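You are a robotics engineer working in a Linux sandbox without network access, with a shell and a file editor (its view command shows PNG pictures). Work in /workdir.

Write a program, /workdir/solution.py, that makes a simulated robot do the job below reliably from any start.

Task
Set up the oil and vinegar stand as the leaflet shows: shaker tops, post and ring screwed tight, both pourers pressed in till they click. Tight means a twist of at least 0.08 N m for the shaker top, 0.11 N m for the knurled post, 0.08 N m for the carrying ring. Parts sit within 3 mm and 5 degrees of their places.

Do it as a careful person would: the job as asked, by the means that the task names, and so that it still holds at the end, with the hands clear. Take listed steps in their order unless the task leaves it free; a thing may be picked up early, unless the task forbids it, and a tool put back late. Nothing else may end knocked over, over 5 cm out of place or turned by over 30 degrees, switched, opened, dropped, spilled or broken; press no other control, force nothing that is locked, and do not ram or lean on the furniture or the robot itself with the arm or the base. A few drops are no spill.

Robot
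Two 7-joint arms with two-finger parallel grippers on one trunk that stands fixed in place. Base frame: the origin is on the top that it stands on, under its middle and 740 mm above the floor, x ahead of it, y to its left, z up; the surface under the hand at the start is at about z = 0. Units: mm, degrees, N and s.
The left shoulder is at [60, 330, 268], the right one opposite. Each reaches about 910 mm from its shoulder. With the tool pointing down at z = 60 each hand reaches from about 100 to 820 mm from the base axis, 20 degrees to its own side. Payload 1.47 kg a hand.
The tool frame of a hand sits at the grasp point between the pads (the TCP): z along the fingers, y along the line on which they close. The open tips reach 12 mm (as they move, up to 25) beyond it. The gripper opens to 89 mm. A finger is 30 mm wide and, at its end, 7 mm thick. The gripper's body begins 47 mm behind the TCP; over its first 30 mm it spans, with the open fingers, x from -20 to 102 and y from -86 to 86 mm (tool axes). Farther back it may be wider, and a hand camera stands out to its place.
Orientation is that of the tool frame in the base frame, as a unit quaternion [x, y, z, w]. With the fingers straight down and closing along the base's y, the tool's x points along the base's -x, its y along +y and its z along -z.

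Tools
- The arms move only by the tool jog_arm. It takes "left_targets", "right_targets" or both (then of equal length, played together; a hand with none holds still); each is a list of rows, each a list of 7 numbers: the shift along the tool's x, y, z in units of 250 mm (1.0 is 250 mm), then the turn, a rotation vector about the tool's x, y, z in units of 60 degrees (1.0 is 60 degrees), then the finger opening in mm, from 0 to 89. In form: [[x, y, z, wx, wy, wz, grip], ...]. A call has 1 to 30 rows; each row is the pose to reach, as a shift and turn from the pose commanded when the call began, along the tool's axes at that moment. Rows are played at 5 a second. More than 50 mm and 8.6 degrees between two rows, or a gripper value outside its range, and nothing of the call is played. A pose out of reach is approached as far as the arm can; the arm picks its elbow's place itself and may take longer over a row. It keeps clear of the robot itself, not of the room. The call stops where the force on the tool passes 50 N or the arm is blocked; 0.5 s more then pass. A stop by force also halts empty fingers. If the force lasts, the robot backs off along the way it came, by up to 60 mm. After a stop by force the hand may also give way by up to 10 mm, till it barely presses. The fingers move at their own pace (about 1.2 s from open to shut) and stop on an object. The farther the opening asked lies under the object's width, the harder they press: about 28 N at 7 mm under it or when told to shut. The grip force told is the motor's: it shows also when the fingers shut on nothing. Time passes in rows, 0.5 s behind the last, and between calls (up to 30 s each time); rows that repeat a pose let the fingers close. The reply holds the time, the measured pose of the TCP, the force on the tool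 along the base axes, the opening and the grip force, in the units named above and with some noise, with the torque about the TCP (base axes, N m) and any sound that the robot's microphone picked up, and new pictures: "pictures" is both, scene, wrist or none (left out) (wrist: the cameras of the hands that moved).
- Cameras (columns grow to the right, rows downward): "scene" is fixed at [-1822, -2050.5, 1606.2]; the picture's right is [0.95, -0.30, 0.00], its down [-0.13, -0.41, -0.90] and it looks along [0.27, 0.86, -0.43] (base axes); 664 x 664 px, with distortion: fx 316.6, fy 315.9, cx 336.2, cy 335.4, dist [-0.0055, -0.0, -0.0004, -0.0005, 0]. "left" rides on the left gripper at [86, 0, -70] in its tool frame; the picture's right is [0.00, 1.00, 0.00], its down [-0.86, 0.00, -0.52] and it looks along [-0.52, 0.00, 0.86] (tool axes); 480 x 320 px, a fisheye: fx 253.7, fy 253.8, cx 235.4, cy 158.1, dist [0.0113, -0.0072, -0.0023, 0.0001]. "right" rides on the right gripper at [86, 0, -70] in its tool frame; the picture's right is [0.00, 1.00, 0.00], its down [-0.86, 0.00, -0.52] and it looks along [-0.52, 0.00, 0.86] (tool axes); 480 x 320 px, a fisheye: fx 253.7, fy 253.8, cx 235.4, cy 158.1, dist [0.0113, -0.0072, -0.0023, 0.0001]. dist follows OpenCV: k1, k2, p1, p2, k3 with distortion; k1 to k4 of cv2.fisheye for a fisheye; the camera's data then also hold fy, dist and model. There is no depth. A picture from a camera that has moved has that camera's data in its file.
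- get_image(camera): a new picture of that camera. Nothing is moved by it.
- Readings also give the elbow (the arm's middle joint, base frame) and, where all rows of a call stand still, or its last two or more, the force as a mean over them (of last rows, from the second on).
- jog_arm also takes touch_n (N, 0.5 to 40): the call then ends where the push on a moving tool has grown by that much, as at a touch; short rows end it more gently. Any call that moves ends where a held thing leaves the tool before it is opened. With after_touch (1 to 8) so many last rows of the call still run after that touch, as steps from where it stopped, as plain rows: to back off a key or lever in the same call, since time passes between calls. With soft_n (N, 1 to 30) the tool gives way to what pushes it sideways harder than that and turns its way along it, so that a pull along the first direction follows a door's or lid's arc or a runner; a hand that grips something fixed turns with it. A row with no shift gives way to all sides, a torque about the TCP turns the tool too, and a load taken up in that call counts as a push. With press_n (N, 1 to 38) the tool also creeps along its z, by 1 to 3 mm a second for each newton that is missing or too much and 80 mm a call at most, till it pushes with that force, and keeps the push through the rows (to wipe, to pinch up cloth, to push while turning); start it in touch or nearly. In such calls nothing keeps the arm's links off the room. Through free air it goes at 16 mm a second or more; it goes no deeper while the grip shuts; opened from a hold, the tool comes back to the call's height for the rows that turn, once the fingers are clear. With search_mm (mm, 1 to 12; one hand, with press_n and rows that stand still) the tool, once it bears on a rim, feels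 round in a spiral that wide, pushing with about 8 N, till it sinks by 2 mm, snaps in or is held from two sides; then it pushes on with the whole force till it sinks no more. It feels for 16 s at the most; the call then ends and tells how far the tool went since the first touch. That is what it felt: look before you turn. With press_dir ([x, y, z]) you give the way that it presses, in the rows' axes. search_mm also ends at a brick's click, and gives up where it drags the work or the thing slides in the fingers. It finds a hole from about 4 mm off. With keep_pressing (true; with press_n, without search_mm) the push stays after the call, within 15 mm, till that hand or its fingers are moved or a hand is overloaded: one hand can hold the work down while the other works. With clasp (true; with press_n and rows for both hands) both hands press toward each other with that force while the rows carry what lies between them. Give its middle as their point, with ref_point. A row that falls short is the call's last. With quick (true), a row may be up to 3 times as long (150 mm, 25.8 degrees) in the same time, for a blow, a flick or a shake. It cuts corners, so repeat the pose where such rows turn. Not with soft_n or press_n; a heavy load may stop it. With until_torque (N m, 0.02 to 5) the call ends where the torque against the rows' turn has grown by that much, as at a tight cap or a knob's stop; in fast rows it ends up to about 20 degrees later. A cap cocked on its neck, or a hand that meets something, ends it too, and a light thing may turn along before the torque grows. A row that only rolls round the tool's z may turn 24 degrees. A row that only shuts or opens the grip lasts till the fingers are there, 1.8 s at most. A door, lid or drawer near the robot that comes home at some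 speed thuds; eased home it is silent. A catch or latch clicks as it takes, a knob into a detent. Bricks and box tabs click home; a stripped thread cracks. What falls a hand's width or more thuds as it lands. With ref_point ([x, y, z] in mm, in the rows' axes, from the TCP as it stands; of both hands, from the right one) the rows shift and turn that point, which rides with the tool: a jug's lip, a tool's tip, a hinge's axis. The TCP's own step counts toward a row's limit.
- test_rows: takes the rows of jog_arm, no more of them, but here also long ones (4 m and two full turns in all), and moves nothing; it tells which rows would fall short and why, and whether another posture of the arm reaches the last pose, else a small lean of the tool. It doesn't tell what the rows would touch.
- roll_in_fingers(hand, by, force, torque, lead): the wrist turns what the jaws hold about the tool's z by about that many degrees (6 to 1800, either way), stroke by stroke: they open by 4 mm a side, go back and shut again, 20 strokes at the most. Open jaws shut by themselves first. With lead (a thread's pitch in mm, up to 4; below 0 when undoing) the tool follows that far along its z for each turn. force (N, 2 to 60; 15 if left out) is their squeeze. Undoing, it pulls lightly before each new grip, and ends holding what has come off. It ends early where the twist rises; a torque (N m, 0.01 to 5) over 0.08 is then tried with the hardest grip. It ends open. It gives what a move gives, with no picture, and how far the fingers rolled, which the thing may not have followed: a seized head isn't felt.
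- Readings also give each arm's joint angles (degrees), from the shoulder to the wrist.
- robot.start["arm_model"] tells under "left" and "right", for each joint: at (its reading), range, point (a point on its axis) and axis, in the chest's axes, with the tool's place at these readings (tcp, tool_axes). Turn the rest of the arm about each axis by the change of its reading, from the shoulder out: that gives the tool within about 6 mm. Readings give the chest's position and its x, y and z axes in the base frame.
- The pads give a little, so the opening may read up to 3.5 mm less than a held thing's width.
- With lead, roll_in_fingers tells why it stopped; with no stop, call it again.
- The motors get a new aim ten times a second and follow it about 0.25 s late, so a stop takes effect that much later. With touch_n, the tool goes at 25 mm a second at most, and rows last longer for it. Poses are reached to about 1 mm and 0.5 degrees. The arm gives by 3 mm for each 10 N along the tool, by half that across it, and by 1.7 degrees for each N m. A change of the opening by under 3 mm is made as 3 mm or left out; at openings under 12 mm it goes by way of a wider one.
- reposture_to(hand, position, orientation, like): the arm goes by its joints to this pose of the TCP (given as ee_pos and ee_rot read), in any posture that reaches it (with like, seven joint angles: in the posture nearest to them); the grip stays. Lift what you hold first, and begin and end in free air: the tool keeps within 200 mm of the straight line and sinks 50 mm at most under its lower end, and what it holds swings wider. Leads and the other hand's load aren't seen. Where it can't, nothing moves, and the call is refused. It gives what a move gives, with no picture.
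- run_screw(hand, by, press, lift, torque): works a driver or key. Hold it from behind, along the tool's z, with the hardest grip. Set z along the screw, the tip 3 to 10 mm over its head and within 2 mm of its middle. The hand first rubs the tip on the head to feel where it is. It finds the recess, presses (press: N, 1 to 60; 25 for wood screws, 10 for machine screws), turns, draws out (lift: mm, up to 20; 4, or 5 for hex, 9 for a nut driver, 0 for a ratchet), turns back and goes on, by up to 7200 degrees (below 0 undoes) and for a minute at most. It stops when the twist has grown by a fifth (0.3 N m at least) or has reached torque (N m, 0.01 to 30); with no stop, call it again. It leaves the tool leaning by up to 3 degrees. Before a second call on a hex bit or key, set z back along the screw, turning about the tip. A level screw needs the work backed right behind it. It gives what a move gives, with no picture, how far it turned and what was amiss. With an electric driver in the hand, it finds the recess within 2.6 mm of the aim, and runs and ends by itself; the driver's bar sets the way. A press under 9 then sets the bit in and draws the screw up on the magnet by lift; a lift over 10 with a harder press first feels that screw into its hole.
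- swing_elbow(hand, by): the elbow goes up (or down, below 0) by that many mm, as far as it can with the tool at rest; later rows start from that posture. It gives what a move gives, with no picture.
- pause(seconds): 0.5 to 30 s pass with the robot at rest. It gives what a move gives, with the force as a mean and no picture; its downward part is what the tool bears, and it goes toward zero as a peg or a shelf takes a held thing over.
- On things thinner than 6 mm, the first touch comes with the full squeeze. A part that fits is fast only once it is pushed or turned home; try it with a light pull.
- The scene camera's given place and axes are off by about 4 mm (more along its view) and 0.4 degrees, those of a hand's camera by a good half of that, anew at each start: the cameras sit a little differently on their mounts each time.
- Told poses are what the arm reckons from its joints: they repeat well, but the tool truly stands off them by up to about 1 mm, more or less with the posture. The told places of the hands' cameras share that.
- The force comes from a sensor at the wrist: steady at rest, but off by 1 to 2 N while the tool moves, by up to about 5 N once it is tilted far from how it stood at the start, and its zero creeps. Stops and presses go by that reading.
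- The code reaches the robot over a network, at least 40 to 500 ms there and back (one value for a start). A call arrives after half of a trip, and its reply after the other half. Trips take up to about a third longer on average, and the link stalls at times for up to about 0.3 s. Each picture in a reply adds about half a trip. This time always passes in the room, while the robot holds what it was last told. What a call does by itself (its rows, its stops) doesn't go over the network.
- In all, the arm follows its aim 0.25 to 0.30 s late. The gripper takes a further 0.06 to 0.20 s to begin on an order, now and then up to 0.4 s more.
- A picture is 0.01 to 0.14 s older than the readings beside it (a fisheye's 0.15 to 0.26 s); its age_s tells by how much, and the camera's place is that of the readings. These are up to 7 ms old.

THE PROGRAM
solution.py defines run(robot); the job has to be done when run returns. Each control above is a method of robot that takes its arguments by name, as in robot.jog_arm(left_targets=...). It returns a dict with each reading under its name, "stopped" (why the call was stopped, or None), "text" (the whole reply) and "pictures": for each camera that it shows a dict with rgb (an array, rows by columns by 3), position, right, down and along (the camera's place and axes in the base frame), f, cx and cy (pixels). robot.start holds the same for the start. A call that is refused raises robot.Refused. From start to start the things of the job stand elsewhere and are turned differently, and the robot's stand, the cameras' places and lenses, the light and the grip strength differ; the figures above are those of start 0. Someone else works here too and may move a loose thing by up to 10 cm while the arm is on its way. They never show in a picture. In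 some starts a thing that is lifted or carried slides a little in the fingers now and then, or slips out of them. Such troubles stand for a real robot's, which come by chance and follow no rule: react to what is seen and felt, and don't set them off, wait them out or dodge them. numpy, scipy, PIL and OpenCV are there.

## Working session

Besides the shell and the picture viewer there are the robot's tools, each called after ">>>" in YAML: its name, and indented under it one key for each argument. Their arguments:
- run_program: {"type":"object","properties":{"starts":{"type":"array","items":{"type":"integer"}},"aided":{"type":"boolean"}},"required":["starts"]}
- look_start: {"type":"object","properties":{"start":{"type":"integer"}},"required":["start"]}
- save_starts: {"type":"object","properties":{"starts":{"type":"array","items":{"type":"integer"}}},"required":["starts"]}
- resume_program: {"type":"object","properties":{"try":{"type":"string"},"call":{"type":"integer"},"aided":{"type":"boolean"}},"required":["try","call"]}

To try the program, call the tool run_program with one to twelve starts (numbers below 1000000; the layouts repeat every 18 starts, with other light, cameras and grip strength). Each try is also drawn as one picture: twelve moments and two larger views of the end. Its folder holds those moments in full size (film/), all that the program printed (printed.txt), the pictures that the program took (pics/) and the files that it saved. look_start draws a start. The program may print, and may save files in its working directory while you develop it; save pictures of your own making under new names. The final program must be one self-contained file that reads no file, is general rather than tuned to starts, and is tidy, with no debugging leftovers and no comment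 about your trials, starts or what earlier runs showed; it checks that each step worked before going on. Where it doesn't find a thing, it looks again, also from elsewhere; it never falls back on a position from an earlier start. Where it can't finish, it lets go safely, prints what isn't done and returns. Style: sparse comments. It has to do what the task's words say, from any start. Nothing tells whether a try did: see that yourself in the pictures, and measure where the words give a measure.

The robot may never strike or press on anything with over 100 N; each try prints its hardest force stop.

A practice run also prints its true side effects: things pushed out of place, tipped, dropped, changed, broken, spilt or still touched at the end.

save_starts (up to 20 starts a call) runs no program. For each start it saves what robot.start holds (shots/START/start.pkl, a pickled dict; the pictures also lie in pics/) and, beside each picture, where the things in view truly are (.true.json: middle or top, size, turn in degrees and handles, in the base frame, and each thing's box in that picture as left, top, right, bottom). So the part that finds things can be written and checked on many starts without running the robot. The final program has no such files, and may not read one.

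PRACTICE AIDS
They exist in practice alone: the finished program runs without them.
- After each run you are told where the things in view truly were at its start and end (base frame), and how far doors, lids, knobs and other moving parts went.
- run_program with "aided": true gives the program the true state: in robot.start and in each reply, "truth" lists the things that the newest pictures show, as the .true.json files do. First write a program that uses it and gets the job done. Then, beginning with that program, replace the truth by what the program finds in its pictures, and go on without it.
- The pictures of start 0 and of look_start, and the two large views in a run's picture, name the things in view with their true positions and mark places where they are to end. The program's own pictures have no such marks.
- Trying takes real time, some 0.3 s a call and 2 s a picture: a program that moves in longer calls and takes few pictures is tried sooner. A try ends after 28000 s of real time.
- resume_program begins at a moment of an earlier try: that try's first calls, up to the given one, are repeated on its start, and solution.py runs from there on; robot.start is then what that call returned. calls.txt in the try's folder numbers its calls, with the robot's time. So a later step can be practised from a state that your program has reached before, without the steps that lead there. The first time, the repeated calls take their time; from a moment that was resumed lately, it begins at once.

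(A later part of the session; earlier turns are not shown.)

>>> run_program:
  starts: [1,2,4,5,6,7,8,9,10,11,12,13]
  aided: true

```text
start 1: the program ran to its end; ended at 810 s after 426 calls; force stops 0; side effects: none; picture: runs/032_start1/film.png
truly, at the start (base frame, mm): salt shaker middle [241.0, 56.0, 29.0], turned -151.0 degrees; pepper shaker middle [199.0, 108.0, 29.0], turned -60.0 degrees; oil bottle middle [27.0, 148.0, 58.0], turned -20.0 degrees; vinegar bottle middle [143.0, 48.0, 58.0], turned -103.0 degrees; shaker top middle [366.0, -253.0, 9.0], turned -34.0 degrees; shaker top middle [669.0, -63.0, 9.0], turned 92.0 degrees; knurled post middle [495.0, -181.0, 75.0], turned -54.0 degrees; carrying ring middle [208.0, -196.0, 7.0], turned -142.0 degrees; pourer middle [430.0, -17.0, 11.0], turned -145.0 degrees; pourer middle [395.0, -336.0, 11.0], turned 12.0 degrees; leaflet middle [474.0, 191.0, 133.0], turned -51.0 degrees; fittings block middle [530.0, -229.0, 10.0], turned -54.0 degrees; marble plinth middle [322.0, -102.0, 20.0], turned -45.0 degrees
truly, at the end (base frame, mm): salt shaker middle [265.0, -96.0, 49.0], turned -135.0 degrees; pepper shaker middle [328.0, -159.0, 49.0], turned -45.0 degrees; oil bottle middle [27.0, 148.0, 58.0], turned -20.0 degrees; vinegar bottle middle [143.0, 48.0, 58.0], turned -103.0 degrees; shaker top middle [265.0, -96.0, 77.0], turned 140.0 degrees; shaker top middle [522.0, -182.0, 9.0], turned 52.0 degrees; knurled post middle [477.0, -198.0, 75.0], turned -46.0 degrees; carrying ring middle [208.0, -196.0, 7.0], turned -142.0 degrees; pourer middle [430.0, -17.0, 11.0], turned -145.0 degrees; pourer middle [395.0, -336.0, 11.0], turned 12.0 degrees; leaflet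 middle [474.0, 191.0, 133.0], turned -51.0 degrees
p in pick [ 530.2 -111.9   16.5] truth [521.0, -107.0, 9.0] -27.0 180 err [ 9.2 -4.9  7.5]
50 the shaker top is not where it was
52 refound shaker top False 2 [ 510.5 -107.    16.5] 90.0 truth [507.0, -105.0, 9.0] -9.0 180 err [ 3.5 -2.   7.5]
52 BAD FIND shaker top [ 510.5 -107.    16.5] truth [507.0, -105.0, 9.0] -9.0 180 err [ 3.5 -2.   7.5]
53 lose shaker top in pick [ 517.6 -105.2   16.5] truth [507.0, -105.0, 9.0] -9.0 180 err [10.6 -0.2  7.5]
53 the shaker top is not where it was
55 refound shaker top False 2 [ 503.  -112.    16.5] 90.0 truth [499.0, -111.0, 9.0] 1.0 180 err [ 4.  -1.   7.5]
55 BAD FIND shaker top [ 503.  -112.    16.5] truth [499.0, -111.0, 9.0] 1.0 180 err [ 4.  -1.   7.5]
56 lose shaker top in pick [ 500.6 -110.1   16.5] truth [499.0, -111.0, 9.0] 1.0 180 err [1.6 0.9 7.5]
56 the shaker top is not where it was
58 refound shaker top False 2 [ 512.7 -130.4   16.5] 90.0 truth [511.0, -130.0, 9.0] 6.0 180 err [ 1.7 -0.4  7.5]
59 lose shaker top in pick [ 510.  -130.5   16.5] truth [511.0, -130.0, 9.0] 6.0 180 err [-1.  -0.5  7.5]
59 the shaker top is not where it was
62 refound shaker top False 3 [ 526.2 -144.6   16.5] 90.0 truth [523.0, -146.0, 9.0] 21.0 180 err [3.2 1.4 7.5]
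62 BAD FIND shaker top [ 526.2 -144.6   16.5] truth [523.0, -146.0, 9.0] 21.0 180 err [3.2 1.4 7.5]
63 lose shaker top in pick [ 524.1 -145.3   16.5] truth [523.0, -146.0, 9.0] 21.0 180 err [1.1 0.7 7.5]
63 the shaker top is not where it was
65 refound shaker top False 2 [ 529.7 -160.3   16.5] 90.0 truth [528.0, -161.0, 9.0] 43.0 180 err [1.7 0.7 7.5]
66 lose shaker top in pick [ 527.3 -162.7   16.5] truth [528.0, -161.0, 9.0] 43.0 180 err [-0.7 -1.7  7.5]
66 the shaker top is not where it was
68 refound shaker top True 2 [ 333.9 -154.2   72.2] 2.0 truth [265.0, -96.0, 77.0] 140.0 0 err [ 68.9 -58.2  -4.8]
68 BAD FIND shaker top [ 333.9 -154.2   72.2] truth [265.0, -96.0, 77.0] 140.0 0 err [ 68.9 -58.2  -4.8]
69 lose shaker top in pick [ 336.6 -156.6   72.2] truth [265.0, -96.0, 77.0] 140.0 0 err [ 71.6 -60.6  -4.8]
69 the shaker top is not where it was
71 refound shaker top True 2 [ 334.9 -154.5   74. ] 2.0 truth [265.0, -96.0, 77.0] 140.0 0 err [ 69.9 -58.5  -3. ]
71 BAD FIND shaker top [ 334.9 -154.5   74. ] truth [265.0, -96.0, 77.0] 140.0 0 err [ 69.9 -58.5  -3. ]
72 lose shaker top in pick [ 332.  -150.7   74. ] truth [265.0, -96.0, 77.0] 140.0 0 err [ 67.  -54.7  -3. ]
72 the shaker top is not where it was
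72 giving up at shaker top
72 cpu 224.694246566

start 2: the program ran to its end; ended at 1078 s after 511 calls; force stops 0; side effects: none; picture: runs/032_start2/film.png
truly, at the start (base frame, mm): salt shaker middle [464.0, -151.0, 29.0], turned -47.0 degrees; pepper shaker middle [757.0, 67.0, 29.0], turned -20.0 degrees; oil bottle middle [603.0, 94.0, 58.0], turned 79.0 degrees; vinegar bottle middle [772.0, -163.0, 58.0], turned 92.0 degrees; shaker top middle [320.0, 112.0, 9.0], turned 26.0 degrees; shaker top middle [95.0, 143.0, 9.0], turned -91.0 degrees; knurled post middle [267.0, -93.0, 75.0], turned -172.0 degrees; carrying ring middle [488.0, 142.0, 7.0], turned 97.0 degrees; pourer middle [287.0, -6.0, 11.0], turned 161.0 degrees; pourer middle [232.0, 11.0, 11.0], turned 95.0 degrees; marble plinth middle [450.0, -5.0, 20.0], turned -180.0 degrees; leaflet middle [516.0, -364.0, 133.0], turned -178.0 degrees; fittings block middle [208.0, -101.0, 10.0], turned -172.0 degrees
truly, at the end (base frame, mm): salt shaker middle [495.0, 31.0, 49.0], turned -180.0 degrees; pepper shaker middle [406.0, 30.0, 49.0], turned 0.0 degrees; oil bottle middle [508.0, -36.0, 78.0], turned -79.0 degrees; vinegar bottle middle [392.0, -36.0, 78.0], turned 94.0 degrees; shaker top middle [406.0, 30.0, 77.0], turned -180.0 degrees; shaker top middle [495.0, 31.0, 77.0], turned 87.0 degrees; knurled post middle [450.0, -17.0, 90.0], turned 170.0 degrees; carrying ring middle [450.0, -17.0, 179.0], turned -16.0 degrees; pourer middle [508.0, -36.0, 151.0], turned 45.0 degrees; pourer middle [392.0, -36.0, 151.0], turned -172.0 degrees; leaflet middle [516.0, -364.0, 133.0], turned -178.0 degrees
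9 reposture_to was refused: it found no way there; nothing moved
9 no free way for the right arm
10 no free way for the right arm
14 no free way for the right arm
16 BAD FIND vinegar bottle [ 126.  -135.8   46.4] truth [772.0, -163.0, 58.0] 92.0 0 err [-646.    27.2  -11.6]
20 lose pepper shaker in look [756.6  68.9  28.5] truth [680.0, 37.0, 29.0] -21.0 0 err [76.6 31.9 -0.5]
36 lose vinegar bottle in look [ 126.  -135.8   46.4] truth [772.0, -163.0, 58.0] 92.0 0 err [-646.    27.2  -11.6]
48 the knurled post does not go in
73 cpu 225.53916789899998

start 4: the program ran to its end; ended at 620 s after 308 calls; force stops 0; side effects: none; picture: runs/032_start4/film.png
truly, at the start (base frame, mm): salt shaker middle [126.0, -180.0, 29.0], turned -56.0 degrees; pepper shaker middle [248.0, 88.0, 29.0], turned 19.0 degrees; oil bottle middle [264.0, 231.0, 58.0], turned -8.0 degrees; vinegar bottle middle [118.0, 135.0, 58.0], turned -6.0 degrees; shaker top middle [123.0, 3.0, 9.0], turned 1.0 degrees; shaker top middle [512.0, -113.0, 9.0], turned 52.0 degrees; knurled post middle [403.0, -184.0, 75.0], turned -45.0 degrees; carrying ring middle [378.0, -11.0, 7.0], turned 94.0 degrees; pourer middle [368.0, -299.0, 11.0], turned -77.0 degrees; pourer middle [624.0, -311.0, 11.0], turned -46.0 degrees; leaflet middle [550.0, 81.0, 133.0], turned -50.0 degrees; fittings block middle [446.0, -226.0, 10.0], turned -45.0 degrees; marble plinth middle [251.0, -102.0, 20.0], turned -45.0 degrees
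truly, at the end (base frame, mm): salt shaker middle [194.0, -96.0, 49.0], turned -45.0 degrees; pepper shaker middle [257.0, -160.0, 49.0], turned -45.0 degrees; oil bottle middle [264.0, 231.0, 58.0], turned -8.0 degrees; vinegar bottle middle [118.0, 135.0, 58.0], turned -6.0 degrees; shaker top middle [189.0, -87.0, 86.0], turned 98.0 degrees; shaker top middle [512.0, -113.0, 9.0], turned 52.0 degrees; knurled post middle [403.0, -184.0, 75.0], turned -45.0 degrees; carrying ring middle [378.0, -11.0, 7.0], turned 94.0 degrees; pourer middle [368.0, -299.0, 11.0], turned -77.0 degrees; pourer middle [624.0, -311.0, 11.0], turned -46.0 degrees; leaflet middle [550.0, 81.0, 133.0], turned -50.0 degrees
23 reposture_to was refused: it found no way there; nothing moved
27 lose shaker top in pick [ 400.9 -414.4   16.5] truth [388.0, -405.0, 9.0] -164.0 180 err [12.9 -9.4  7.5]
27 the shaker top is not where it was
29 refound shaker top False 2 [ 389.7 -400.1    8.5] 0.0 truth [388.0, -401.0, 9.0] -159.0 180 err [ 1.7  0.9 -0.5]
32 lose shaker top in check_seated [192.2 -96.4  85.5] truth [192.0, -98.0, 85.0] -16.0 175 err [0.2 1.6 0.5]
32 the shaker top is not where it was
34 refound shaker top True 2 [192.2 -97.9  79.5] 4.0 truth [192.0, -98.0, 85.0] -16.0 175 err [ 0.2  0.1 -5.5]
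35 the shaker top is not tight
36 the shaker top is not tight
37 the shaker top is not tight
38 the shaker top is not tight
39 the shaker top is not tight
40 the shaker top is not tight
40 giving up at shaker top
40 cpu 242.101913002

start 5: the program ran to its end; ended at 940 s after 384 calls; force stops 0; side effects: none; picture: runs/032_start5/film.png
truly, at the start (base frame, mm): salt shaker middle [232.0, -69.0, 29.0], turned 56.0 degrees; pepper shaker middle [184.0, 147.0, 29.0], turned -42.0 degrees; oil bottle middle [300.0, 33.0, 58.0], turned 63.0 degrees; vinegar bottle middle [164.0, -44.0, 58.0], turned 142.0 degrees; shaker top middle [504.0, -87.0, 9.0], turned 79.0 degrees; shaker top middle [315.0, -281.0, 9.0], turned -86.0 degrees; knurled post middle [546.0, -206.0, 75.0], turned -29.0 degrees; carrying ring middle [537.0, -409.0, 7.0], turned -136.0 degrees; pourer middle [449.0, -266.0, 11.0], turned -35.0 degrees; pourer middle [683.0, -408.0, 11.0], turned 81.0 degrees; leaflet middle [626.0, 13.0, 133.0], turned -44.0 degrees; marble plinth middle [357.0, -138.0, 20.0], turned -45.0 degrees; fittings block middle [599.0, -235.0, 10.0], turned -29.0 degrees
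truly, at the end (base frame, mm): salt shaker middle [299.0, -131.0, 49.0], turned 45.0 degrees; pepper shaker middle [363.0, -195.0, 49.0], turned -135.0 degrees; oil bottle middle [337.0, -75.0, 78.0], turned 63.0 degrees; vinegar bottle middle [419.0, -157.0, 78.0], turned -132.0 degrees; shaker top middle [363.0, -195.0, 77.0], turned -112.0 degrees; shaker top middle [299.0, -131.0, 77.0], turned 68.0 degrees; knurled post middle [365.0, -129.0, 90.0], turned -40.0 degrees; carrying ring middle [365.0, -129.0, 179.0], turned 136.0 degrees; pourer middle [337.0, -75.0, 151.0], turned 92.0 degrees; pourer middle [419.0, -157.0, 151.0], turned -37.0 degrees
47 cpu 157.194225882

start 6: the program ran to its end; ended at 670 s after 379 calls; force stops 0; side effects: none; picture: runs/032_start6/film.png
truly, at the start (base frame, mm): salt shaker middle [97.0, -135.0, 29.0], turned -69.0 degrees; pepper shaker middle [227.0, 134.0, 29.0], turned 38.0 degrees; oil bottle middle [145.0, 26.0, 58.0], turned 18.0 degrees; vinegar bottle middle [372.0, 33.0, 58.0], turned -17.0 degrees; shaker top middle [200.0, -208.0, 9.0], turned -53.0 degrees; shaker top middle [525.0, -121.0, 9.0], turned -27.0 degrees; knurled post middle [427.0, -236.0, 75.0], turned -44.0 degrees; carrying ring middle [371.0, -319.0, 7.0], turned 155.0 degrees; pourer middle [605.0, -236.0, 11.0], turned 30.0 degrees; pourer middle [670.0, -324.0, 11.0], turned 146.0 degrees; leaflet middle [497.0, 158.0, 133.0], turned -48.0 degrees; marble plinth middle [322.0, -103.0, 20.0], turned -45.0 degrees; fittings block middle [470.0, -278.0, 10.0], turned -44.0 degrees
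truly, at the end (base frame, mm): salt shaker middle [264.0, -96.0, 49.0], turned -44.0 degrees; pepper shaker middle [328.0, -160.0, 49.0], turned 43.0 degrees; oil bottle middle [302.0, -40.0, 78.0], turned 125.0 degrees; vinegar bottle middle [384.0, -122.0, 78.0], turned -6.0 degrees; shaker top middle [264.0, -96.0, 77.0], turned 138.0 degrees; shaker top middle [328.0, -160.0, 77.0], turned 134.0 degrees; knurled post middle [330.0, -94.0, 90.0], turned -78.0 degrees; carrying ring middle [330.0, -94.0, 179.0], turned -60.0 degrees; pourer middle [302.0, -40.0, 151.0], turned 91.0 degrees; pourer middle [384.0, -122.0, 151.0], turned -40.0 degrees; leaflet middle [497.0, 158.0, 133.0], turned -48.0 degrees
48 cpu 182.178241822

start 7: the simulator could not run this start; take another

start 8: the program ran to its end; ended at 914 s after 504 calls; force stops 0; side effects: none; picture: runs/032_start8/film.png
truly, at the start (base frame, mm): salt shaker middle [199.0, 226.0, 29.0], turned 98.0 degrees; pepper shaker middle [171.0, -161.0, 29.0], turned 32.0 degrees; oil bottle middle [77.0, -105.0, 58.0], turned -68.0 degrees; vinegar bottle middle [101.0, 138.0, 58.0], turned 40.0 degrees; shaker top middle [394.0, 13.0, 9.0], turned -156.0 degrees; shaker top middle [544.0, -281.0, 9.0], turned -104.0 degrees; knurled post middle [415.0, -117.0, 75.0], turned -45.0 degrees; carrying ring middle [333.0, -223.0, 7.0], turned -67.0 degrees; pourer middle [485.0, -94.0, 11.0], turned -42.0 degrees; pourer middle [416.0, -201.0, 11.0], turned -37.0 degrees; leaflet middle [545.0, 126.0, 133.0], turned -58.0 degrees; fittings block middle [457.0, -159.0, 10.0], turned -45.0 degrees; marble plinth middle [251.0, -32.0, 20.0], turned -45.0 degrees
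truly, at the end (base frame, mm): salt shaker middle [194.0, -28.0, 49.0], turned -134.0 degrees; pepper shaker middle [259.0, -91.0, 49.0], turned 46.0 degrees; oil bottle middle [230.0, 29.0, 78.0], turned 44.0 degrees; vinegar bottle middle [314.0, -52.0, 78.0], turned 112.0 degrees; shaker top middle [194.0, -28.0, 77.0], turned 22.0 degrees; shaker top middle [259.0, -91.0, 77.0], turned 162.0 degrees; knurled post middle [260.0, -25.0, 90.0], turned -1.0 degrees; carrying ring middle [260.0, -25.0, 179.0], turned -45.0 degrees; pourer middle [230.0, 29.0, 151.0], turned -140.0 degrees; pourer middle [314.0, -52.0, 151.0], turned -13.0 degrees; leaflet middle [545.0, 126.0, 133.0], turned -58.0 degrees
6 stopped (right hand): the held thing left the tool; the commanded pose is now the measured one
6 lose salt shaker in back_off [241.8  50.7 119.2] truth [199.0, 226.0, 29.0] 98.0 0 err [  42.8 -175.3   90.2]
11 refound salt shaker False 5 [362.   70.8  17. ] 90.0 truth [361.0, 71.0, 17.0] 121.0 90 err [ 1.  -0.2  0. ]
13 the salt shaker does not go in
14 the salt shaker does not go in
15 the salt shaker does not go in
18 lose pepper shaker in pick [ 172.3 -161.8   28.5] truth [171.0, -161.0, 29.0] 32.0 0 err [ 1.3 -0.8 -0.5]
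18 the pepper shaker is not where it was
21 refound pepper shaker True 3 [264.1 -98.   42.6] 8.0 truth [171.0, -161.0, 29.0] 33.0 0 err [93.1 63.  13.6]
21 BAD FIND pepper shaker [264.1 -98.   42.6] truth [171.0, -161.0, 29.0] 33.0 0 err [93.1 63.  13.6]
22 lose pepper shaker in pick [264.1 -98.   42.6] truth [171.0, -161.0, 29.0] 33.0 0 err [93.1 63.  13.6]
22 the pepper shaker is not where it was
24 refound pepper shaker False 2 [ 173.7 -160.6   28.5] 0.0 truth [171.0, -161.0, 29.0] 33.0 0 err [ 2.7  0.4 -0.5]
39 the knurled post does not go in
64 cpu 190.63987426199998

start 9: the simulator could not run this start; take another

start 10: the program ran to its end; ended at 1145 s after 720 calls; force stops 0; side effects: none; picture: runs/032_start10/film.png
truly, at the start (base frame, mm): salt shaker middle [380.0, 238.0, 29.0], turned 57.0 degrees; pepper shaker middle [378.0, 174.0, 29.0], turned -9.0 degrees; oil bottle middle [182.0, 106.0, 58.0], turned -152.0 degrees; vinegar bottle middle [455.0, -26.0, 58.0], turned -63.0 degrees; shaker top middle [183.0, -311.0, 9.0], turned -91.0 degrees; shaker top middle [386.0, -230.0, 9.0], turned 155.0 degrees; knurled post middle [290.0, -259.0, 75.0], turned -86.0 degrees; carrying ring middle [160.0, -128.0, 7.0], turned -135.0 degrees; pourer middle [491.0, -430.0, 11.0], turned 135.0 degrees; pourer middle [438.0, -123.0, 11.0], turned -177.0 degrees; leaflet middle [620.0, -136.0, 133.0], turned -93.0 degrees; marble plinth middle [305.0, -50.0, 20.0], turned -90.0 degrees; fittings block middle [294.0, -319.0, 10.0], turned -86.0 degrees; water glass middle [695.0, -570.0, 45.0], turned -65.0 degrees
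truly, at the end (base frame, mm): salt shaker middle [270.0, -5.0, 49.0], turned -90.0 degrees; pepper shaker middle [270.0, -95.0, 49.0], turned -90.0 degrees; oil bottle middle [336.0, 8.0, 78.0], turned -117.0 degrees; vinegar bottle middle [336.0, -108.0, 78.0], turned -178.0 degrees; shaker top middle [270.0, -95.0, 77.0], turned 81.0 degrees; shaker top middle [270.0, -5.0, 77.0], turned -73.0 degrees; knurled post middle [318.0, -50.0, 90.0], turned -70.0 degrees; carrying ring middle [318.0, -50.0, 179.0], turned -89.0 degrees; pourer middle [491.0, -430.0, 11.0], turned 135.0 degrees; pourer middle [336.0, 8.0, 151.0], turned 47.0 degrees
7 lose salt shaker in pick [380.7 239.   28.5] truth [380.0, 238.0, 29.0] 57.0 0 err [ 0.7  1.  -0.5]
7 the salt shaker is not where it was
9 refound salt shaker False 2 [418.2 313.   28.5] 0.0 truth [417.0, 313.0, 29.0] 61.0 0 err [ 1.2  0.  -0.5]
45 stopped in row 4 (left hand): the held thing left the tool; the commanded pose is now the measured one
46 stopped in row 6 (left hand): the held thing left the tool; the commanded pose is now the measured one
47 stopped in row 6 (left hand): the held thing left the tool; the commanded pose is now the measured one
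48 stopped in row 6 (left hand): the held thing left the tool; the commanded pose is now the measured one
49 stopped in row 6 (left hand): the held thing left the tool; the commanded pose is now the measured one
50 stopped in row 6 (left hand): the held thing left the tool; the commanded pose is now the measured one
51 stopped in row 6 (left hand): the held thing left the tool; the commanded pose is now the measured one
52 stopped in row 6 (left hand): the held thing left the tool; the commanded pose is now the measured one
53 stopped in row 6 (left hand): the held thing left the tool; the commanded pose is now the measured one
54 stopped in row 5 (right hand): the held thing left the tool; the commanded pose is now the measured one
55 stopped in row 6 (right hand): the held thing left the tool; the commanded pose is now the measured one
56 stopped in row 1 (right hand): the held thing left the tool; the commanded pose is now the measured one
57 stopped in row 6 (right hand): the held thing left the tool; the commanded pose is now the measured one
58 stopped in row 1 (right hand): the held thing left the tool; the commanded pose is now the measured one
58 giving up at pourer
58 cpu 183.17541228099998

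start 11: the simulator could not run this start; take another

start 12: the program ran to its end; ended at 931 s after 427 calls; force stops 0; side effects: none; picture: runs/032_start12/film.png
truly, at the start (base frame, mm): salt shaker middle [267.0, -314.0, 29.0], turned -101.0 degrees; pepper shaker middle [196.0, 253.0, 29.0], turned 16.0 degrees; oil bottle middle [166.0, -34.0, 58.0], turned -40.0 degrees; vinegar bottle middle [207.0, 113.0, 58.0], turned -10.0 degrees; shaker top middle [696.0, -230.0, 9.0], turned -12.0 degrees; shaker top middle [348.0, -350.0, 9.0], turned -36.0 degrees; knurled post middle [478.0, -174.0, 75.0], turned -47.0 degrees; carrying ring middle [446.0, -424.0, 7.0], turned 39.0 degrees; pourer middle [428.0, -241.0, 11.0], turned -156.0 degrees; pourer middle [514.0, -83.0, 11.0], turned 105.0 degrees; leaflet middle [524.0, 125.0, 133.0], turned -47.0 degrees; marble plinth middle [322.0, -102.0, 20.0], turned -45.0 degrees; fittings block middle [519.0, -218.0, 10.0], turned -47.0 degrees
truly, at the end (base frame, mm): salt shaker middle [264.0, -96.0, 49.0], turned -135.0 degrees; pepper shaker middle [328.0, -160.0, 49.0], turned 46.0 degrees; oil bottle middle [166.0, -34.0, 58.0], turned -40.0 degrees; vinegar bottle middle [207.0, 113.0, 58.0], turned -10.0 degrees; shaker top middle [328.0, -160.0, 77.0], turned -156.0 degrees; shaker top middle [264.0, -96.0, 77.0], turned 84.0 degrees; knurled post middle [292.0, -76.0, 30.0], turned 46.0 degrees; carrying ring middle [446.0, -424.0, 7.0], turned 39.0 degrees; pourer middle [428.0, -241.0, 11.0], turned -156.0 degrees; pourer middle [514.0, -83.0, 11.0], turned 105.0 degrees; leaflet middle [524.0, 125.0, 133.0], turned -47.0 degrees
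5.5] truth [292.0, -76.0, 30.0] 46.0 90 err [ 0.2 -2.9 -4.5]
51 no way to take hold of the knurled post
55 refound knurled post True 4 [290.9 -73.9  28.7] 89.0 truth [292.0, -76.0, 30.0] 46.0 90 err [-1.1  2.1 -1.3]
55 lose knurled post in advance [290.9 -73.9  28.7] truth [292.0, -76.0, 30.0] 46.0 90 err [-1.1  2.1 -1.3]
55 no way to take hold of the knurled post
59 refound knurled post True 4 [296.7 -78.   30.4] 83.0 truth [292.0, -76.0, 30.0] 46.0 90 err [ 4.7 -2.   0.4]
60 lose knurled post in advance [294.4 -77.1  30.4] truth [292.0, -76.0, 30.0] 46.0 90 err [ 2.4 -1.1  0.4]
60 no way to take hold of the knurled post
64 refound knurled post True 4 [298.7 -80.1  28.1] 90.0 truth [292.0, -76.0, 30.0] 46.0 90 err [ 6.7 -4.1 -1.9]
64 BAD FIND knurled post [298.7 -80.1  28.1] truth [292.0, -76.0, 30.0] 46.0 90 err [ 6.7 -4.1 -1.9]
64 lose knurled post in advance [298.7 -80.1  28.1] truth [292.0, -76.0, 30.0] 46.0 90 err [ 6.7 -4.1 -1.9]
64 no way to take hold of the knurled post
68 refound knurled post True 4 [299.1 -81.1  28.6] 90.0 truth [292.0, -76.0, 30.0] 46.0 90 err [ 7.1 -5.1 -1.4]
68 BAD FIND knurled post [299.1 -81.1  28.6] truth [292.0, -76.0, 30.0] 46.0 90 err [ 7.1 -5.1 -1.4]
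68 lose knurled post in advance [299.1 -81.1  28.6] truth [292.0, -76.0, 30.0] 46.0 90 err [ 7.1 -5.1 -1.4]
68 no way to take hold of the knurled post
72 refound knurled post True 4 [299.  -82.1  28.1] 90.0 truth [292.0, -76.0, 30.0] 46.0 90 err [ 7.  -6.1 -1.9]
72 BAD FIND knurled post [299.  -82.1  28.1] truth [292.0, -76.0, 30.0] 46.0 90 err [ 7.  -6.1 -1.9]
72 lose knurled post in advance [299.  -82.1  28.1] truth [292.0, -76.0, 30.0] 46.0 90 err [ 7.  -6.1 -1.9]
72 no way to take hold of the knurled post
76 refound knurled post True 4 [298.8 -81.3  28.9] 89.0 truth [292.0, -76.0, 30.0] 46.0 90 err [ 6.8 -5.3 -1.1]
76 BAD FIND knurled post [298.8 -81.3  28.9] truth [292.0, -76.0, 30.0] 46.0 90 err [ 6.8 -5.3 -1.1]
76 lose knurled post in advance [298.8 -81.3  28.9] truth [292.0, -76.0, 30.0] 46.0 90 err [ 6.8 -5.3 -1.1]
76 no way to take hold of the knurled post
80 refound knurled post True 4 [297.7 -82.5  26.3] 89.0 truth [292.0, -76.0, 30.0] 46.0 90 err [ 5.7 -6.5 -3.7]
80 BAD FIND knurled post [297.7 -82.5  26.3] truth [292.0, -76.0, 30.0] 46.0 90 err [ 5.7 -6.5 -3.7]
80 lose knurled post in advance [297.7 -82.5  26.3] truth [292.0, -76.0, 30.0] 46.0 90 err [ 5.7 -6.5 -3.7]
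80 no way to take hold of the knurled post
80 giving up at knurled post
80 cpu 254.341804832

start 13: the program ran to its end; ended at 1421 s after 794 calls; force stops 0; side effects: none; picture: runs/032_start13/film.png
truly, at the start (base frame, mm): salt shaker middle [71.0, -115.0, 29.0], turned -7.0 degrees; pepper shaker middle [142.0, 210.0, 29.0], turned 162.0 degrees; oil bottle middle [262.0, 123.0, 58.0], turned 99.0 degrees; shaker top middle [250.0, -260.0, 9.0], turned 142.0 degrees; shaker top middle [442.0, -91.0, 9.0], turned 167.0 degrees; knurled post middle [368.0, -148.0, 75.0], turned -45.0 degrees; carrying ring middle [305.0, 17.0, 7.0], turned -70.0 degrees; pourer middle [497.0, -317.0, 11.0], turned -149.0 degrees; pourer middle [526.0, -223.0, 11.0], turned -51.0 degrees; leaflet middle [459.0, 169.0, 133.0], turned -48.0 degrees; water glass middle [859.0, -159.0, 45.0], turned -20.0 degrees; fittings block middle [410.0, -191.0, 10.0], turned -45.0 degrees; marble plinth middle [216.0, -67.0, 20.0], turned -45.0 degrees; ouzo bottle middle [1064.0, -364.0, 90.0], turned -95.0 degrees
truly, at the end (base frame, mm): salt shaker middle [158.0, -61.0, 49.0], turned 45.0 degrees; pepper shaker middle [222.0, -124.0, 49.0], turned -46.0 degrees; oil bottle middle [196.0, -4.0, 78.0], turned -124.0 degrees; vinegar bottle middle [278.0, -86.0, 78.0], turned 162.0 degrees; shaker top middle [222.0, -124.0, 77.0], turned -46.0 degrees; shaker top middle [158.0, -61.0, 77.0], turned -8.0 degrees; knurled post middle [224.0, -58.0, 90.0], turned -145.0 degrees; carrying ring middle [224.0, -58.0, 179.0], turned -65.0 degrees; pourer middle [196.0, -4.0, 151.0], turned -149.0 degrees; pourer middle [278.0, -86.0, 151.0], turned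 -46.0 degrees; leaflet middle [459.0, 169.0, 133.0], turned -48.0 degrees
7.0 0 err [ 1.  -0.4 -0.5]
18 lose pepper shaker in pick [143.9 209.8  28.5] truth [142.0, 210.0, 29.0] 162.0 0 err [ 1.9 -0.2 -0.5]
18 the pepper shaker is not where it was
21 lose pepper shaker in pick [141.  207.8  28.5] truth [142.0, 210.0, 29.0] 162.0 0 err [-1.  -2.2 -0.5]
21 the pepper shaker is not where it was
24 lose pepper shaker in pick [142.3 210.   28.5] truth [142.0, 210.0, 29.0] 162.0 0 err [ 0.3  0.  -0.5]
24 the pepper shaker is not where it was
27 lose pepper shaker in pick [141.9 207.3  28.5] truth [142.0, 210.0, 29.0] 162.0 0 err [-0.1 -2.7 -0.5]
27 the pepper shaker is not where it was
30 lose pepper shaker in pick [142.1 209.3  28.5] truth [142.0, 210.0, 29.0] 162.0 0 err [ 0.1 -0.7 -0.5]
30 the pepper shaker is not where it was
33 lose pepper shaker in pick [142.3 208.8  28.5] truth [142.0, 210.0, 29.0] 162.0 0 err [ 0.3 -1.2 -0.5]
33 the pepper shaker is not where it was
36 lose pepper shaker in pick [143.  209.4  28.5] truth [142.0, 210.0, 29.0] 162.0 0 err [ 1.  -0.6 -0.5]
36 the pepper shaker is not where it was
52 lose knurled post in pick [ 368.7 -147.7   74.7] truth [368.0, -148.0, 75.0] -45.0 0 err [ 0.7  0.3 -0.3]
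52 the knurled post is not where it was
56 the knurled post does not go in
57 the knurled post does not go in
59 lose knurled post in check_seated [222.7 -57.7  93.6] truth [160.0, -18.0, 27.0] -139.0 93 err [ 62.7 -39.7  66.6]
59 the knurled post is not where it was
63 refound knurled post True 4 [166.1 -24.6  25.3] 85.0 truth [160.0, -18.0, 27.0] -139.0 93 err [ 6.1 -6.6 -1.7]
63 BAD FIND knurled post [166.1 -24.6  25.3] truth [160.0, -18.0, 27.0] -139.0 93 err [ 6.1 -6.6 -1.7]
63 lose knurled post in advance [166.1 -24.6  25.3] truth [160.0, -18.0, 27.0] -139.0 93 err [ 6.1 -6.6 -1.7]
63 no way to take hold of the knurled post
67 refound knurled post True 4 [166.8 -24.6  24.5] 85.0 truth [160.0, -18.0, 27.0] -139.0 93 err [ 6.8 -6.6 -2.5]
67 BAD FIND knurled post [166.8 -24.6  24.5] truth [160.0, -18.0, 27.0] -139.0 93 err [ 6.8 -6.6 -2.5]
67 lose knurled post in advance [166.8 -24.6  24.5] truth [160.0, -18.0, 27.0] -139.0 93 err [ 6.8 -6.6 -2.5]
67 no way to take hold of the knurled post
71 refound knurled post True 4 [159.4 -18.2  26.1] 92.0 truth [160.0, -18.0, 27.0] -139.0 93 err [-0.6 -0.2 -0.9]
72 the knurled post cannot be put down with this grasp
74 reposture_to was refused: it found no way there; nothing moved
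87 reposture_to was refused: it found no way there; nothing moved
99 cpu 213.09543161399998
```

```bash
cd /workdir; ls runs | grep 032; ls runs/032_start7 runs/032_start9 runs/032_start11 | head -30; cat dev/log.sh dev/grid.py dev/show.py dev/load.py
```

```text
032_start1
032_start10
032_start11
032_start12
032_start13
032_start2
032_start4
032_start5
032_start6
032_start7
032_start8
032_start9
runs/032_start11:
fits.pkl
log.txt
pics
printed.txt
solution.py
v001.pkl
v002.pkl
v003.pkl
v004.pkl
v005.pkl
v006.pkl
v007.pkl
v008.pkl
v009.pkl
v010.pkl
v011.pkl
v012.pkl
v013.pkl
v014.pkl
v015.pkl
v016.pkl
v017.pkl
v018.pkl
v019.pkl
v020.pkl
v021.pkl
v022.pkl
v023.pkl
v024.pkl
#!/bin/bash
# short form of a try's log: log.sh RUN [from-pattern] [lines]
f=$(ls -d /workdir/runs/$1*)/log.txt
sed -e 's/ q \[[^]]*\]//' -e 's/ ([a-z]* hand)//' -e 's/the force on the tool changed.*/TOUCH/' -e 's/the torque grew.*/TORQUE/' -e 's/it sank and bears again, or is held from two sides; the */SANK /' -e 's/  */ /g' $f | awk -v p="$2" 'p=="" || index($0,p){on=1} on' | head -${3:-80} | cut -c1-190
exec(open('/workdir/dev/load.py').read())
ims=[];lab=[]
for a in sys.argv[1:]:
    r,n=a.split(':')
    for v in views(r,[int(k) for k in n.split(',')]):
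        ims.append(overlay(v,[],s=1,rot=False)); lab.append(a)
sheet(ims,3,labels=lab)
exec(open('/workdir/dev/load.py').read())
run, ns = sys.argv[1], [int(a) for a in sys.argv[2].split(',')]
key = sys.argv[3] if len(sys.argv) > 3 else ''
vs = views(run, ns); ims = []
for v in vs:
    th = believed(v); sel = [t for t in th if key and key in t.name]
    ims.append(overlay(v, sel, th, s=3, crop=400, rot=False) if len(sys.argv) > 4 else cv2.resize(overlay(v, sel, th, s=3, rot=False), (720, 480), interpolation=cv2.INTER_AREA))
sheet(ims, 4 if len(sys.argv) > 4 else 2, labels=[f"{n} {v.d['why']}" for n, v in zip(sorted(ns), vs)])
import glob, pickle, json, time, sys, os
for _f in sorted(glob.glob('/workdir/src/*.py')): exec(compile(open(_f).read(), _f, 'exec'))
np.set_printoptions(precision=2, suppress=True, linewidth=200)
def overlay(view, things, others=(), s=4, crop=None, gamma=.7, pad=14, rot=True):
    im = (255 * (np.clip(np.exp(view.image / 130) - 30, 0, 255) / 255) ** gamma).astype(np.uint8)[..., ::-1]
    im = cv2.resize(im, None, fx=s, fy=s, interpolation=cv2.INTER_CUBIC); allp = []
    for t in things:
        P = view.visible_edges(t, [o for o in others if o is not t])
        if not len(P): continue
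        uv, n, c = view.across_edges(t.pose, P, 3); off, st = nearest_edge(c); allp.append(uv)
        for p, o, k in zip(uv, off, st):
            cv2.circle(im, tuple(np.rint((p + .5) * s - .5).astype(int).tolist()), 1, (0, 255, 0) if abs(o) < 1 and k > 7 else (0, 0, 255), -1)
    if crop and allp:
        uv = np.vstack(allp); c = (uv.min(0) + uv.max(0)) / 2; h = max((uv.max(0) - uv.min(0)) / 2) + pad
        M = np.array([[crop / (2 * h * s), 0, -(c[0] - h) * crop / (2 * h)], [0, crop / (2 * h * s), -(c[1] - h) * crop / (2 * h)]])
        im = cv2.warpAffine(im, M, (crop, crop))
    elif crop: im = cv2.resize(im, (crop, crop))
    return np.ascontiguousarray(im[::-1, ::-1]) if rot else im
def sheet(ims, cols, name='/tmp/m.png', labels=None):
    h = max(i.shape[0] for i in ims); w = max(i.shape[1] for i in ims)
    W = np.zeros((h * ((len(ims) + cols - 1) // cols), w * cols, 3), np.uint8)
    for k, i in enumerate(ims):
        W[k // cols * h:k // cols * h + i.shape[0], k % cols * w:k % cols * w + i.shape[1]] = i
        if labels: cv2.putText(W, labels[k], (k % cols * w + 3, k // cols * h + 14), 0, .45, (0, 255, 255), 1)
    cv2.imwrite(name, W)
def load_view(f):
    d = pickle.load(open(f, 'rb')); p = dict(d['picture']); p['rgb'] = cv2.imdecode(p['rgb'], 1)
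    v = View(p, d['pose'], [Thing(n, s, P) for n, s, P in d['blockers']]); v.d = d; v.truth = d['truth']; return v
def make(name):
    col = [c for k, c in (('pepper', BLACK), ('oil', GREEN), ('vinegar', RED), ('', WHITE)) if k in name][0]
    if 'ouzo' in name: return None
    for k, c in (('shaker top', Top), ('shaker', Shaker), ('bottle', Bottle), ('post', Post), ('ring', Ring), ('pourer', Pourer)):
        if k in name: return c(name, None, None, col)
    if 'leaflet' in name: return Leaflet(name, Leaflet.solids)
    for k, c in (('plinth', PLINTH), ('block', BLOCK)):
        if k in name: return Thing(name, c)
def believed(v):
    out = []
    for n, P, h in v.d['things']:
        if P is not None: t = make(n); t.pose = P; out.append(t)
    return out
def views(run, ns=None):
    fs = sorted(glob.glob(f'/workdir/runs/{run}*/v???.pkl'))
    return [load_view(f) for f in fs if ns is None or int(f[-7:-4]) in ns]
COL = np.array([[255, 255, 255], [160, 0, 160], [0, 200, 0], [0, 0, 255], [0, 255, 255], [0, 120, 255], [110, 50, 0]])
def paint(e, things=(), s=1):
    im = (2 * e.maps.clip(0) @ COL + 60 * (e.maps == 0).all(-1, keepdims=True)).clip(0, 255).astype(np.uint8); im = cv2.resize(im, None, fx=s, fy=s)
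    for t in things:
        for p, k in zip(e.view.project(apply(t.pose, t.skin)), t.skin_kinds): cv2.circle(im, tuple(np.rint(p * s).clip(-9, 9999).astype(int).tolist()), 1, (255, 255, 0) if k == TABLE else (255, 0, 255), -1)
    return im
```

```bash
cd /workdir && cat runs/032_start1/printed.txt | cut -c1-200 | head -30; grep -n "VIEW 2[0-9]" runs/032_start1/log.txt
```

```text
22 not found: shaker top
38 stopped in row 1 (right hand): the held thing left the tool; the commanded pose is now the measured one
40 lose shaker top in pick [ 538.3 -108.4   16.5] truth [530.0, -107.0, 9.0] -24.0 180 err [ 8.3 -1.4  7.5]
40 the shaker top is not where it was
42 refound shaker top True 2 [ 337.5 -159.4   70.7] 3.0 truth [265.0, -96.0, 77.0] 140.0 0 err [ 72.5 -63.4  -6.3]
42 BAD FIND shaker top [ 337.5 -159.4   70.7] truth [265.0, -96.0, 77.0] 140.0 0 err [ 72.5 -63.4  -6.3]
43 lose shaker top in pick [ 332.5 -158.8   70.7] truth [265.0, -96.0, 77.0] 140.0 0 err [ 67.5 -62.8  -6.3]
43 the shaker top is not where it was
45 refound shaker top True 2 [ 332.7 -167.6   73.7] 7.0 truth [265.0, -96.0, 77.0] 140.0 0 err [ 67.7 -71.6  -3.3]
45 BAD FIND shaker top [ 332.7 -167.6   73.7] truth [265.0, -96.0, 77.0] 140.0 0 err [ 67.7 -71.6  -3.3]
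46 lose shaker top in pick [ 329.7 -168.1   73.7] truth [265.0, -96.0, 77.0] 140.0 0 err [ 64.7 -72.1  -3.3]
46 the shaker top is not where it was
49 refound shaker top False 3 [ 523.4 -108.5   16.5] 90.0 truth [521.0, -107.0, 9.0] -27.0 180 err [ 2.4 -1.5  7.5]
49 BAD FIND shaker top [ 523.4 -108.5   16.5] truth [521.0, -107.0, 9.0] -27.0 180 err [ 2.4 -1.5  7.5]
50 lose shaker top in pick [ 530.2 -111.9   16.5] truth [521.0, -107.0, 9.0] -27.0 180 err [ 9.2 -4.9  7.5]
50 the shaker top is not where it was
52 refound shaker top False 2 [ 510.5 -107.    16.5] 90.0 truth [507.0, -105.0, 9.0] -9.0 180 err [ 3.5 -2.   7.5]
52 BAD FIND shaker top [ 510.5 -107.    16.5] truth [507.0, -105.0, 9.0] -9.0 180 err [ 3.5 -2.   7.5]
53 lose shaker top in pick [ 517.6 -105.2   16.5] truth [507.0, -105.0, 9.0] -9.0 180 err [10.6 -0.2  7.5]
53 the shaker top is not where it was
55 refound shaker top False 2 [ 503.  -112.    16.5] 90.0 truth [499.0, -111.0, 9.0] 1.0 180 err [ 4.  -1.   7.5]
55 BAD FIND shaker top [ 503.  -112.    16.5] truth [499.0, -111.0, 9.0] 1.0 180 err [ 4.  -1.   7.5]
56 lose shaker top in pick [ 500.6 -110.1   16.5] truth [499.0, -111.0, 9.0] 1.0 180 err [1.6 0.9 7.5]
56 the shaker top is not where it was
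58 refound shaker top False 2 [ 512.7 -130.4   16.5] 90.0 truth [511.0, -130.0, 9.0] 6.0 180 err [ 1.7 -0.4  7.5]
59 lose shaker top in pick [ 510.  -130.5   16.5] truth [511.0, -130.0, 9.0] 6.0 180 err [-1.  -0.5  7.5]
59 the shaker top is not where it was
62 refound shaker top False 3 [ 526.2 -144.6   16.5] 90.0 truth [523.0, -146.0, 9.0] 21.0 180 err [3.2 1.4 7.5]
62 BAD FIND shaker top [ 526.2 -144.6   16.5] truth [523.0, -146.0, 9.0] 21.0 180 err [3.2 1.4 7.5]
63 lose shaker top in pick [ 524.1 -145.3   16.5] truth [523.0, -146.0, 9.0] 21.0 180 err [1.1 0.7 7.5]
85:VIEW 20 search right cpu 28
87:VIEW 21 search right cpu 29
89:VIEW 22 search right cpu 31
92:VIEW 23 search right cpu 32
99:VIEW 24 pick left cpu 33
110:VIEW 25 bring_over left cpu 33
118:VIEW 26 check_seated left cpu 33
123:VIEW 27 pick left cpu 34
132:VIEW 28 bring_over left cpu 34
141:VIEW 29 check_seated left cpu 34
```

```bash
cd /workdir && for s in 7 9 11; do echo "=== $s"; cat runs/032_start$s/printed.txt | cut -c1-200| tail -8; dev/log.sh 032_start$s/ "" 10000 | tail -14; done; ls -la --time-style=full-iso runs/032_start7 | tail -3; ls -la --time-style=full-iso runs/032_start*/log.txt; free -g; df -h /workdir
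```

```text
=== 7
 fit knurled post 0.68 moved [ 0.3 -0. 0. ] [0. 0. 0.] truth [260.0, -23.0, 90.0] -78.0 0 err [-2.5 0.7 -0.2]
 320 r jog1 [277.1 -26.4 204.5] w 40.9 F [ 0.6 -2.9 -1.5] Tz -0.40 {'head pan, tilt': [-10.6, 65.8]}
 321 r jog3 {'touch_n': 7} [276.8 -26.7 193.7] w 40.9 F [ 0.6 -3. -1.6] Tz -0.42 {'head pan, tilt': [-10.6, 65.8]}
 323 r jog13 {'touch_n': 5} [277.5 -27.7 183.6] w 40.9 F [ 1.7 -6.6 -0.5] Tz -0.37 row 9: TOUCH
 324 r jog1 [276.6 -26.5 183.8] w 50.8 F [ 0.6 -3.1 -1.1] Tz -0.43 {'head pan, tilt': [-10.6, 65.8]}
 326 r jog3 [333.7 -42.3 175.1] w 50.8 F [ 0.4 -3.1 -1.1] Tz -0.44 {'head pan, tilt': [-10.6, 65.8]}
VIEW 28 check_seated right cpu 16
 fit plinth 0.76 moved [-0.5 -0.1 0.1] [0. 0. 0.2] truth [251.0, -32.0, 20.0] -45.0 0 err [-2.8 1.1 66.1]
 fit carrying ring 0.73 moved [-0.1 -0.1 0.3] [-0.1 0.1 0.1] truth [260.0, -23.0, 183.0] -105.0 0 err [-3. 0.5 -0.8]
 328 r jog1 [333.3 -42.2 175.2] w 55.5 F [ 0.4 -3.1 -1. ] Tz -0.43 {'head pan, tilt': [-10.6, 65.8]}
 330 r rep [ 325.2 -129. 241.2] w 55.5 F [ 0.3 -3.1 -1.3] Tz -0.40 {'head pan, tilt': [-10.6, 65.8]}
 332 r rep [253.8 -88. 206.4] w 55.5 F [ 1.1 -1.2 -0.3] Tz -0.16 {'head pan, tilt': [-10.6, 65.8]}
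 334 r rep [257.5 -21.6 270.7] w 55.5 F [ 0. 0.1 -0.1] Tz 0.00 {'head pan, tilt': [-10.6, 65.8]}
VIEW 29 reach_down right cpu 20
=== 9
22 not found: pourer, shaker top, shaker top
42 not found: shaker top
VIEW 42 search right cpu 68
not found: shaker top
 322 r rep [ 503.6 -524.1 248.4] w 88.9 F [-0.2 -0.2 0.3] Tz 0.00 
VIEW 43 search right cpu 69
 328 r rep [ 600.6 -531.8 181.1] w 88.9 F [-0.1 0. -0.1] Tz 0.00 
VIEW 44 search right cpu 70
 334 r rep [ 500. -580.8 260. ] w 88.9 F [-0.2 -0.1 0.3] Tz 0.01 
VIEW 45 search right cpu 71
 341 r rep [ 614.3 -615.9 189.5] w 88.9 F [-0.4 -0.1 0. ] Tz 0.01 
VIEW 46 search right cpu 73
 345 r rep [ 605.9 -525.4 205.5] w 88.9 F [-0.3 -0.1 0.2] Tz 0.00 
VIEW 47 search right cpu 73
 350 r rep [ 566.8 -555.5 189.5] w 88.9 F [-0.1 0.1 0.2] Tz 0.00 
VIEW 48 search right cpu 74
=== 11
13 lose pepper shaker in pick [74.2 64.  28.5] truth [72.0, 63.0, 29.0] -20.0 0 err [ 2.2  1.  -0.5]
13 the pepper shaker is not where it was
15 refound pepper shaker False 2 [59.9 65.1 17. ] 90.0 truth [72.0, 63.0, 29.0] -20.0 0 err [-12.1   2.1 -12. ]
15 BAD FIND pepper shaker [59.9 65.1 17. ] truth [72.0, 63.0, 29.0] -20.0 0 err [-12.1   2.1 -12. ]
15 lose pepper shaker in advance [59.9 65.1 17. ] truth [72.0, 63.0, 29.0] -20.0 0 err [-12.1   2.1 -12. ]
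15 no way to take hold of the pepper shaker
17 refound pepper shaker False 2 [91.4 63.5 28.5] 0.0 truth [72.0, 63.0, 29.0] -20.0 0 err [19.4  0.5 -0.5]
17 BAD FIND pepper shaker [91.4 63.5 28.5] truth [72.0, 63.0, 29.0] -20.0 0 err [19.4  0.5 -0.5]
 300 r jog1 [ 403.6 -112.3 139. ] w 19.9 F [0.1 0.3 0.6] Tz -0.01 
 302 r jog7 [ 403. -112.5 163.6] w 19.9 F [-0.2 0.1 -1.4] Tz -0.02 
 303 r rep [342.4 -50.5 231.8] w 19.9 F [ 0.1 -0.2 -1.9] Tz -0.01 
 304 r rep [260.2 -23. 189.7] w 19.9 F [-0.1 0.3 -1.6] Tz -0.01 
VIEW 33 bring_over right cpu 31
 fit knurled post 0.59 moved [ 0.4 0.1 -0.6] [ 0.2 -0.4 0. ] truth [260.0, -24.0, 126.0] -21.0 0 err [ 0.1 0.5 -1.1]
 fit knurled post 0.67 moved [-0.4 -0.7 -4.2] [ 1. -1.4 -0.2] truth [260.0, -24.0, 126.0] -21.0 0 err [-1.8 -1.3 -4.8]
 fit plinth 0.72 moved [-0.4 0.9 -0.2] [ 0. 0. -0.3] truth [251.0, -32.0, 20.0] -45.0 0 err [ 0.7 1. 22.3]
 307 r jog1 [261.1 -22.6 180.7] w 19.9 F [ 0.3 -0.1 -1.3] Tz -0.02 
 308 r jog3 {'touch_n': 7} [260.6 -22.3 169.9] w 19.9 F [ 0.1 0.1 -1.4] Tz -0.01 
 311 r jog14 {'touch_n': 5} [260.3 -22.2 157.6] w 19.9 F [ 0. 1. -2.5] Tz 0.00 row 10: TOUCH
 312 r jog1 [260.9 -21.6 157.8] w 30.0 F [0.2 0.2 0.4] Tz -0.02 
 317 r jog3 [261.4 -21.6 218.5] w 30.4 F [-0.1 0.3 0.3] Tz -0.02 
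VIEW 34 check_seated right cpu 56
-rw-r--r--  1 agent agent 280660 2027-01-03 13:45:19.254682329 +0000 v027.pkl
-rw-r--r--  1 agent agent 275546 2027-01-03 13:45:28.357356140 +0000 v028.pkl
-rw-r--r--  1 agent agent 265231 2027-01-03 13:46:09.654563722 +0000 v029.pkl
-rw-r--r-- 1 agent agent 46361 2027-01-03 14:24:05.738659723 +0000 runs/032_start1/log.txt
-rw-r--r-- 1 agent agent 79182 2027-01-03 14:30:24.578675702 +0000 runs/032_start10/log.txt
-rw-r--r-- 1 agent agent 22582 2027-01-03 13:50:34.238574882 +0000 runs/032_start11/log.txt
-rw-r--r-- 1 agent agent 40307 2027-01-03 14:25:51.986664205 +0000 runs/032_start12/log.txt
-rw-r--r-- 1 agent agent 85694 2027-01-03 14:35:24.066688334 +0000 runs/032_start13/log.txt
-rw-r--r-- 1 agent agent 54875 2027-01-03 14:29:11.058672601 +0000 runs/032_start2/log.txt
-rw-r--r-- 1 agent agent 34393 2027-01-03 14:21:39.058653537 +0000 runs/032_start4/log.txt
-rw-r--r-- 1 agent agent 47969 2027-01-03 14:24:43.326661309 +0000 runs/032_start5/log.txt
-rw-r--r-- 1 agent agent 45136 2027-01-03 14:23:12.730657488 +0000 runs/032_start6/log.txt
-rw-r--r-- 1 agent agent 30870 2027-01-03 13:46:01.850563393 +0000 runs/032_start7/log.txt
-rw-r--r-- 1 agent agent 59261 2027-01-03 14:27:05.874667321 +0000 runs/032_start8/log.txt
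-rw-r--r-- 1 agent agent 10130 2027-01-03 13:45:34.274562230 +0000 runs/032_start9/log.txt
               total        used        free      shared  buff/cache   available
Mem:               3           0           3           0           0           3
Swap:              0           0           0
Filesystem      Size  Used Avail Use% Mounted on
/dev/vda        252G  2.6G   79G   4% /sed: read error on /workdir/runs/032_start7/pics: Is a directory
sed: read error on /workdir/runs/032_start9/pics: Is a directory
sed: read error on /workdir/runs/032_start11/pics: Is a directory
```

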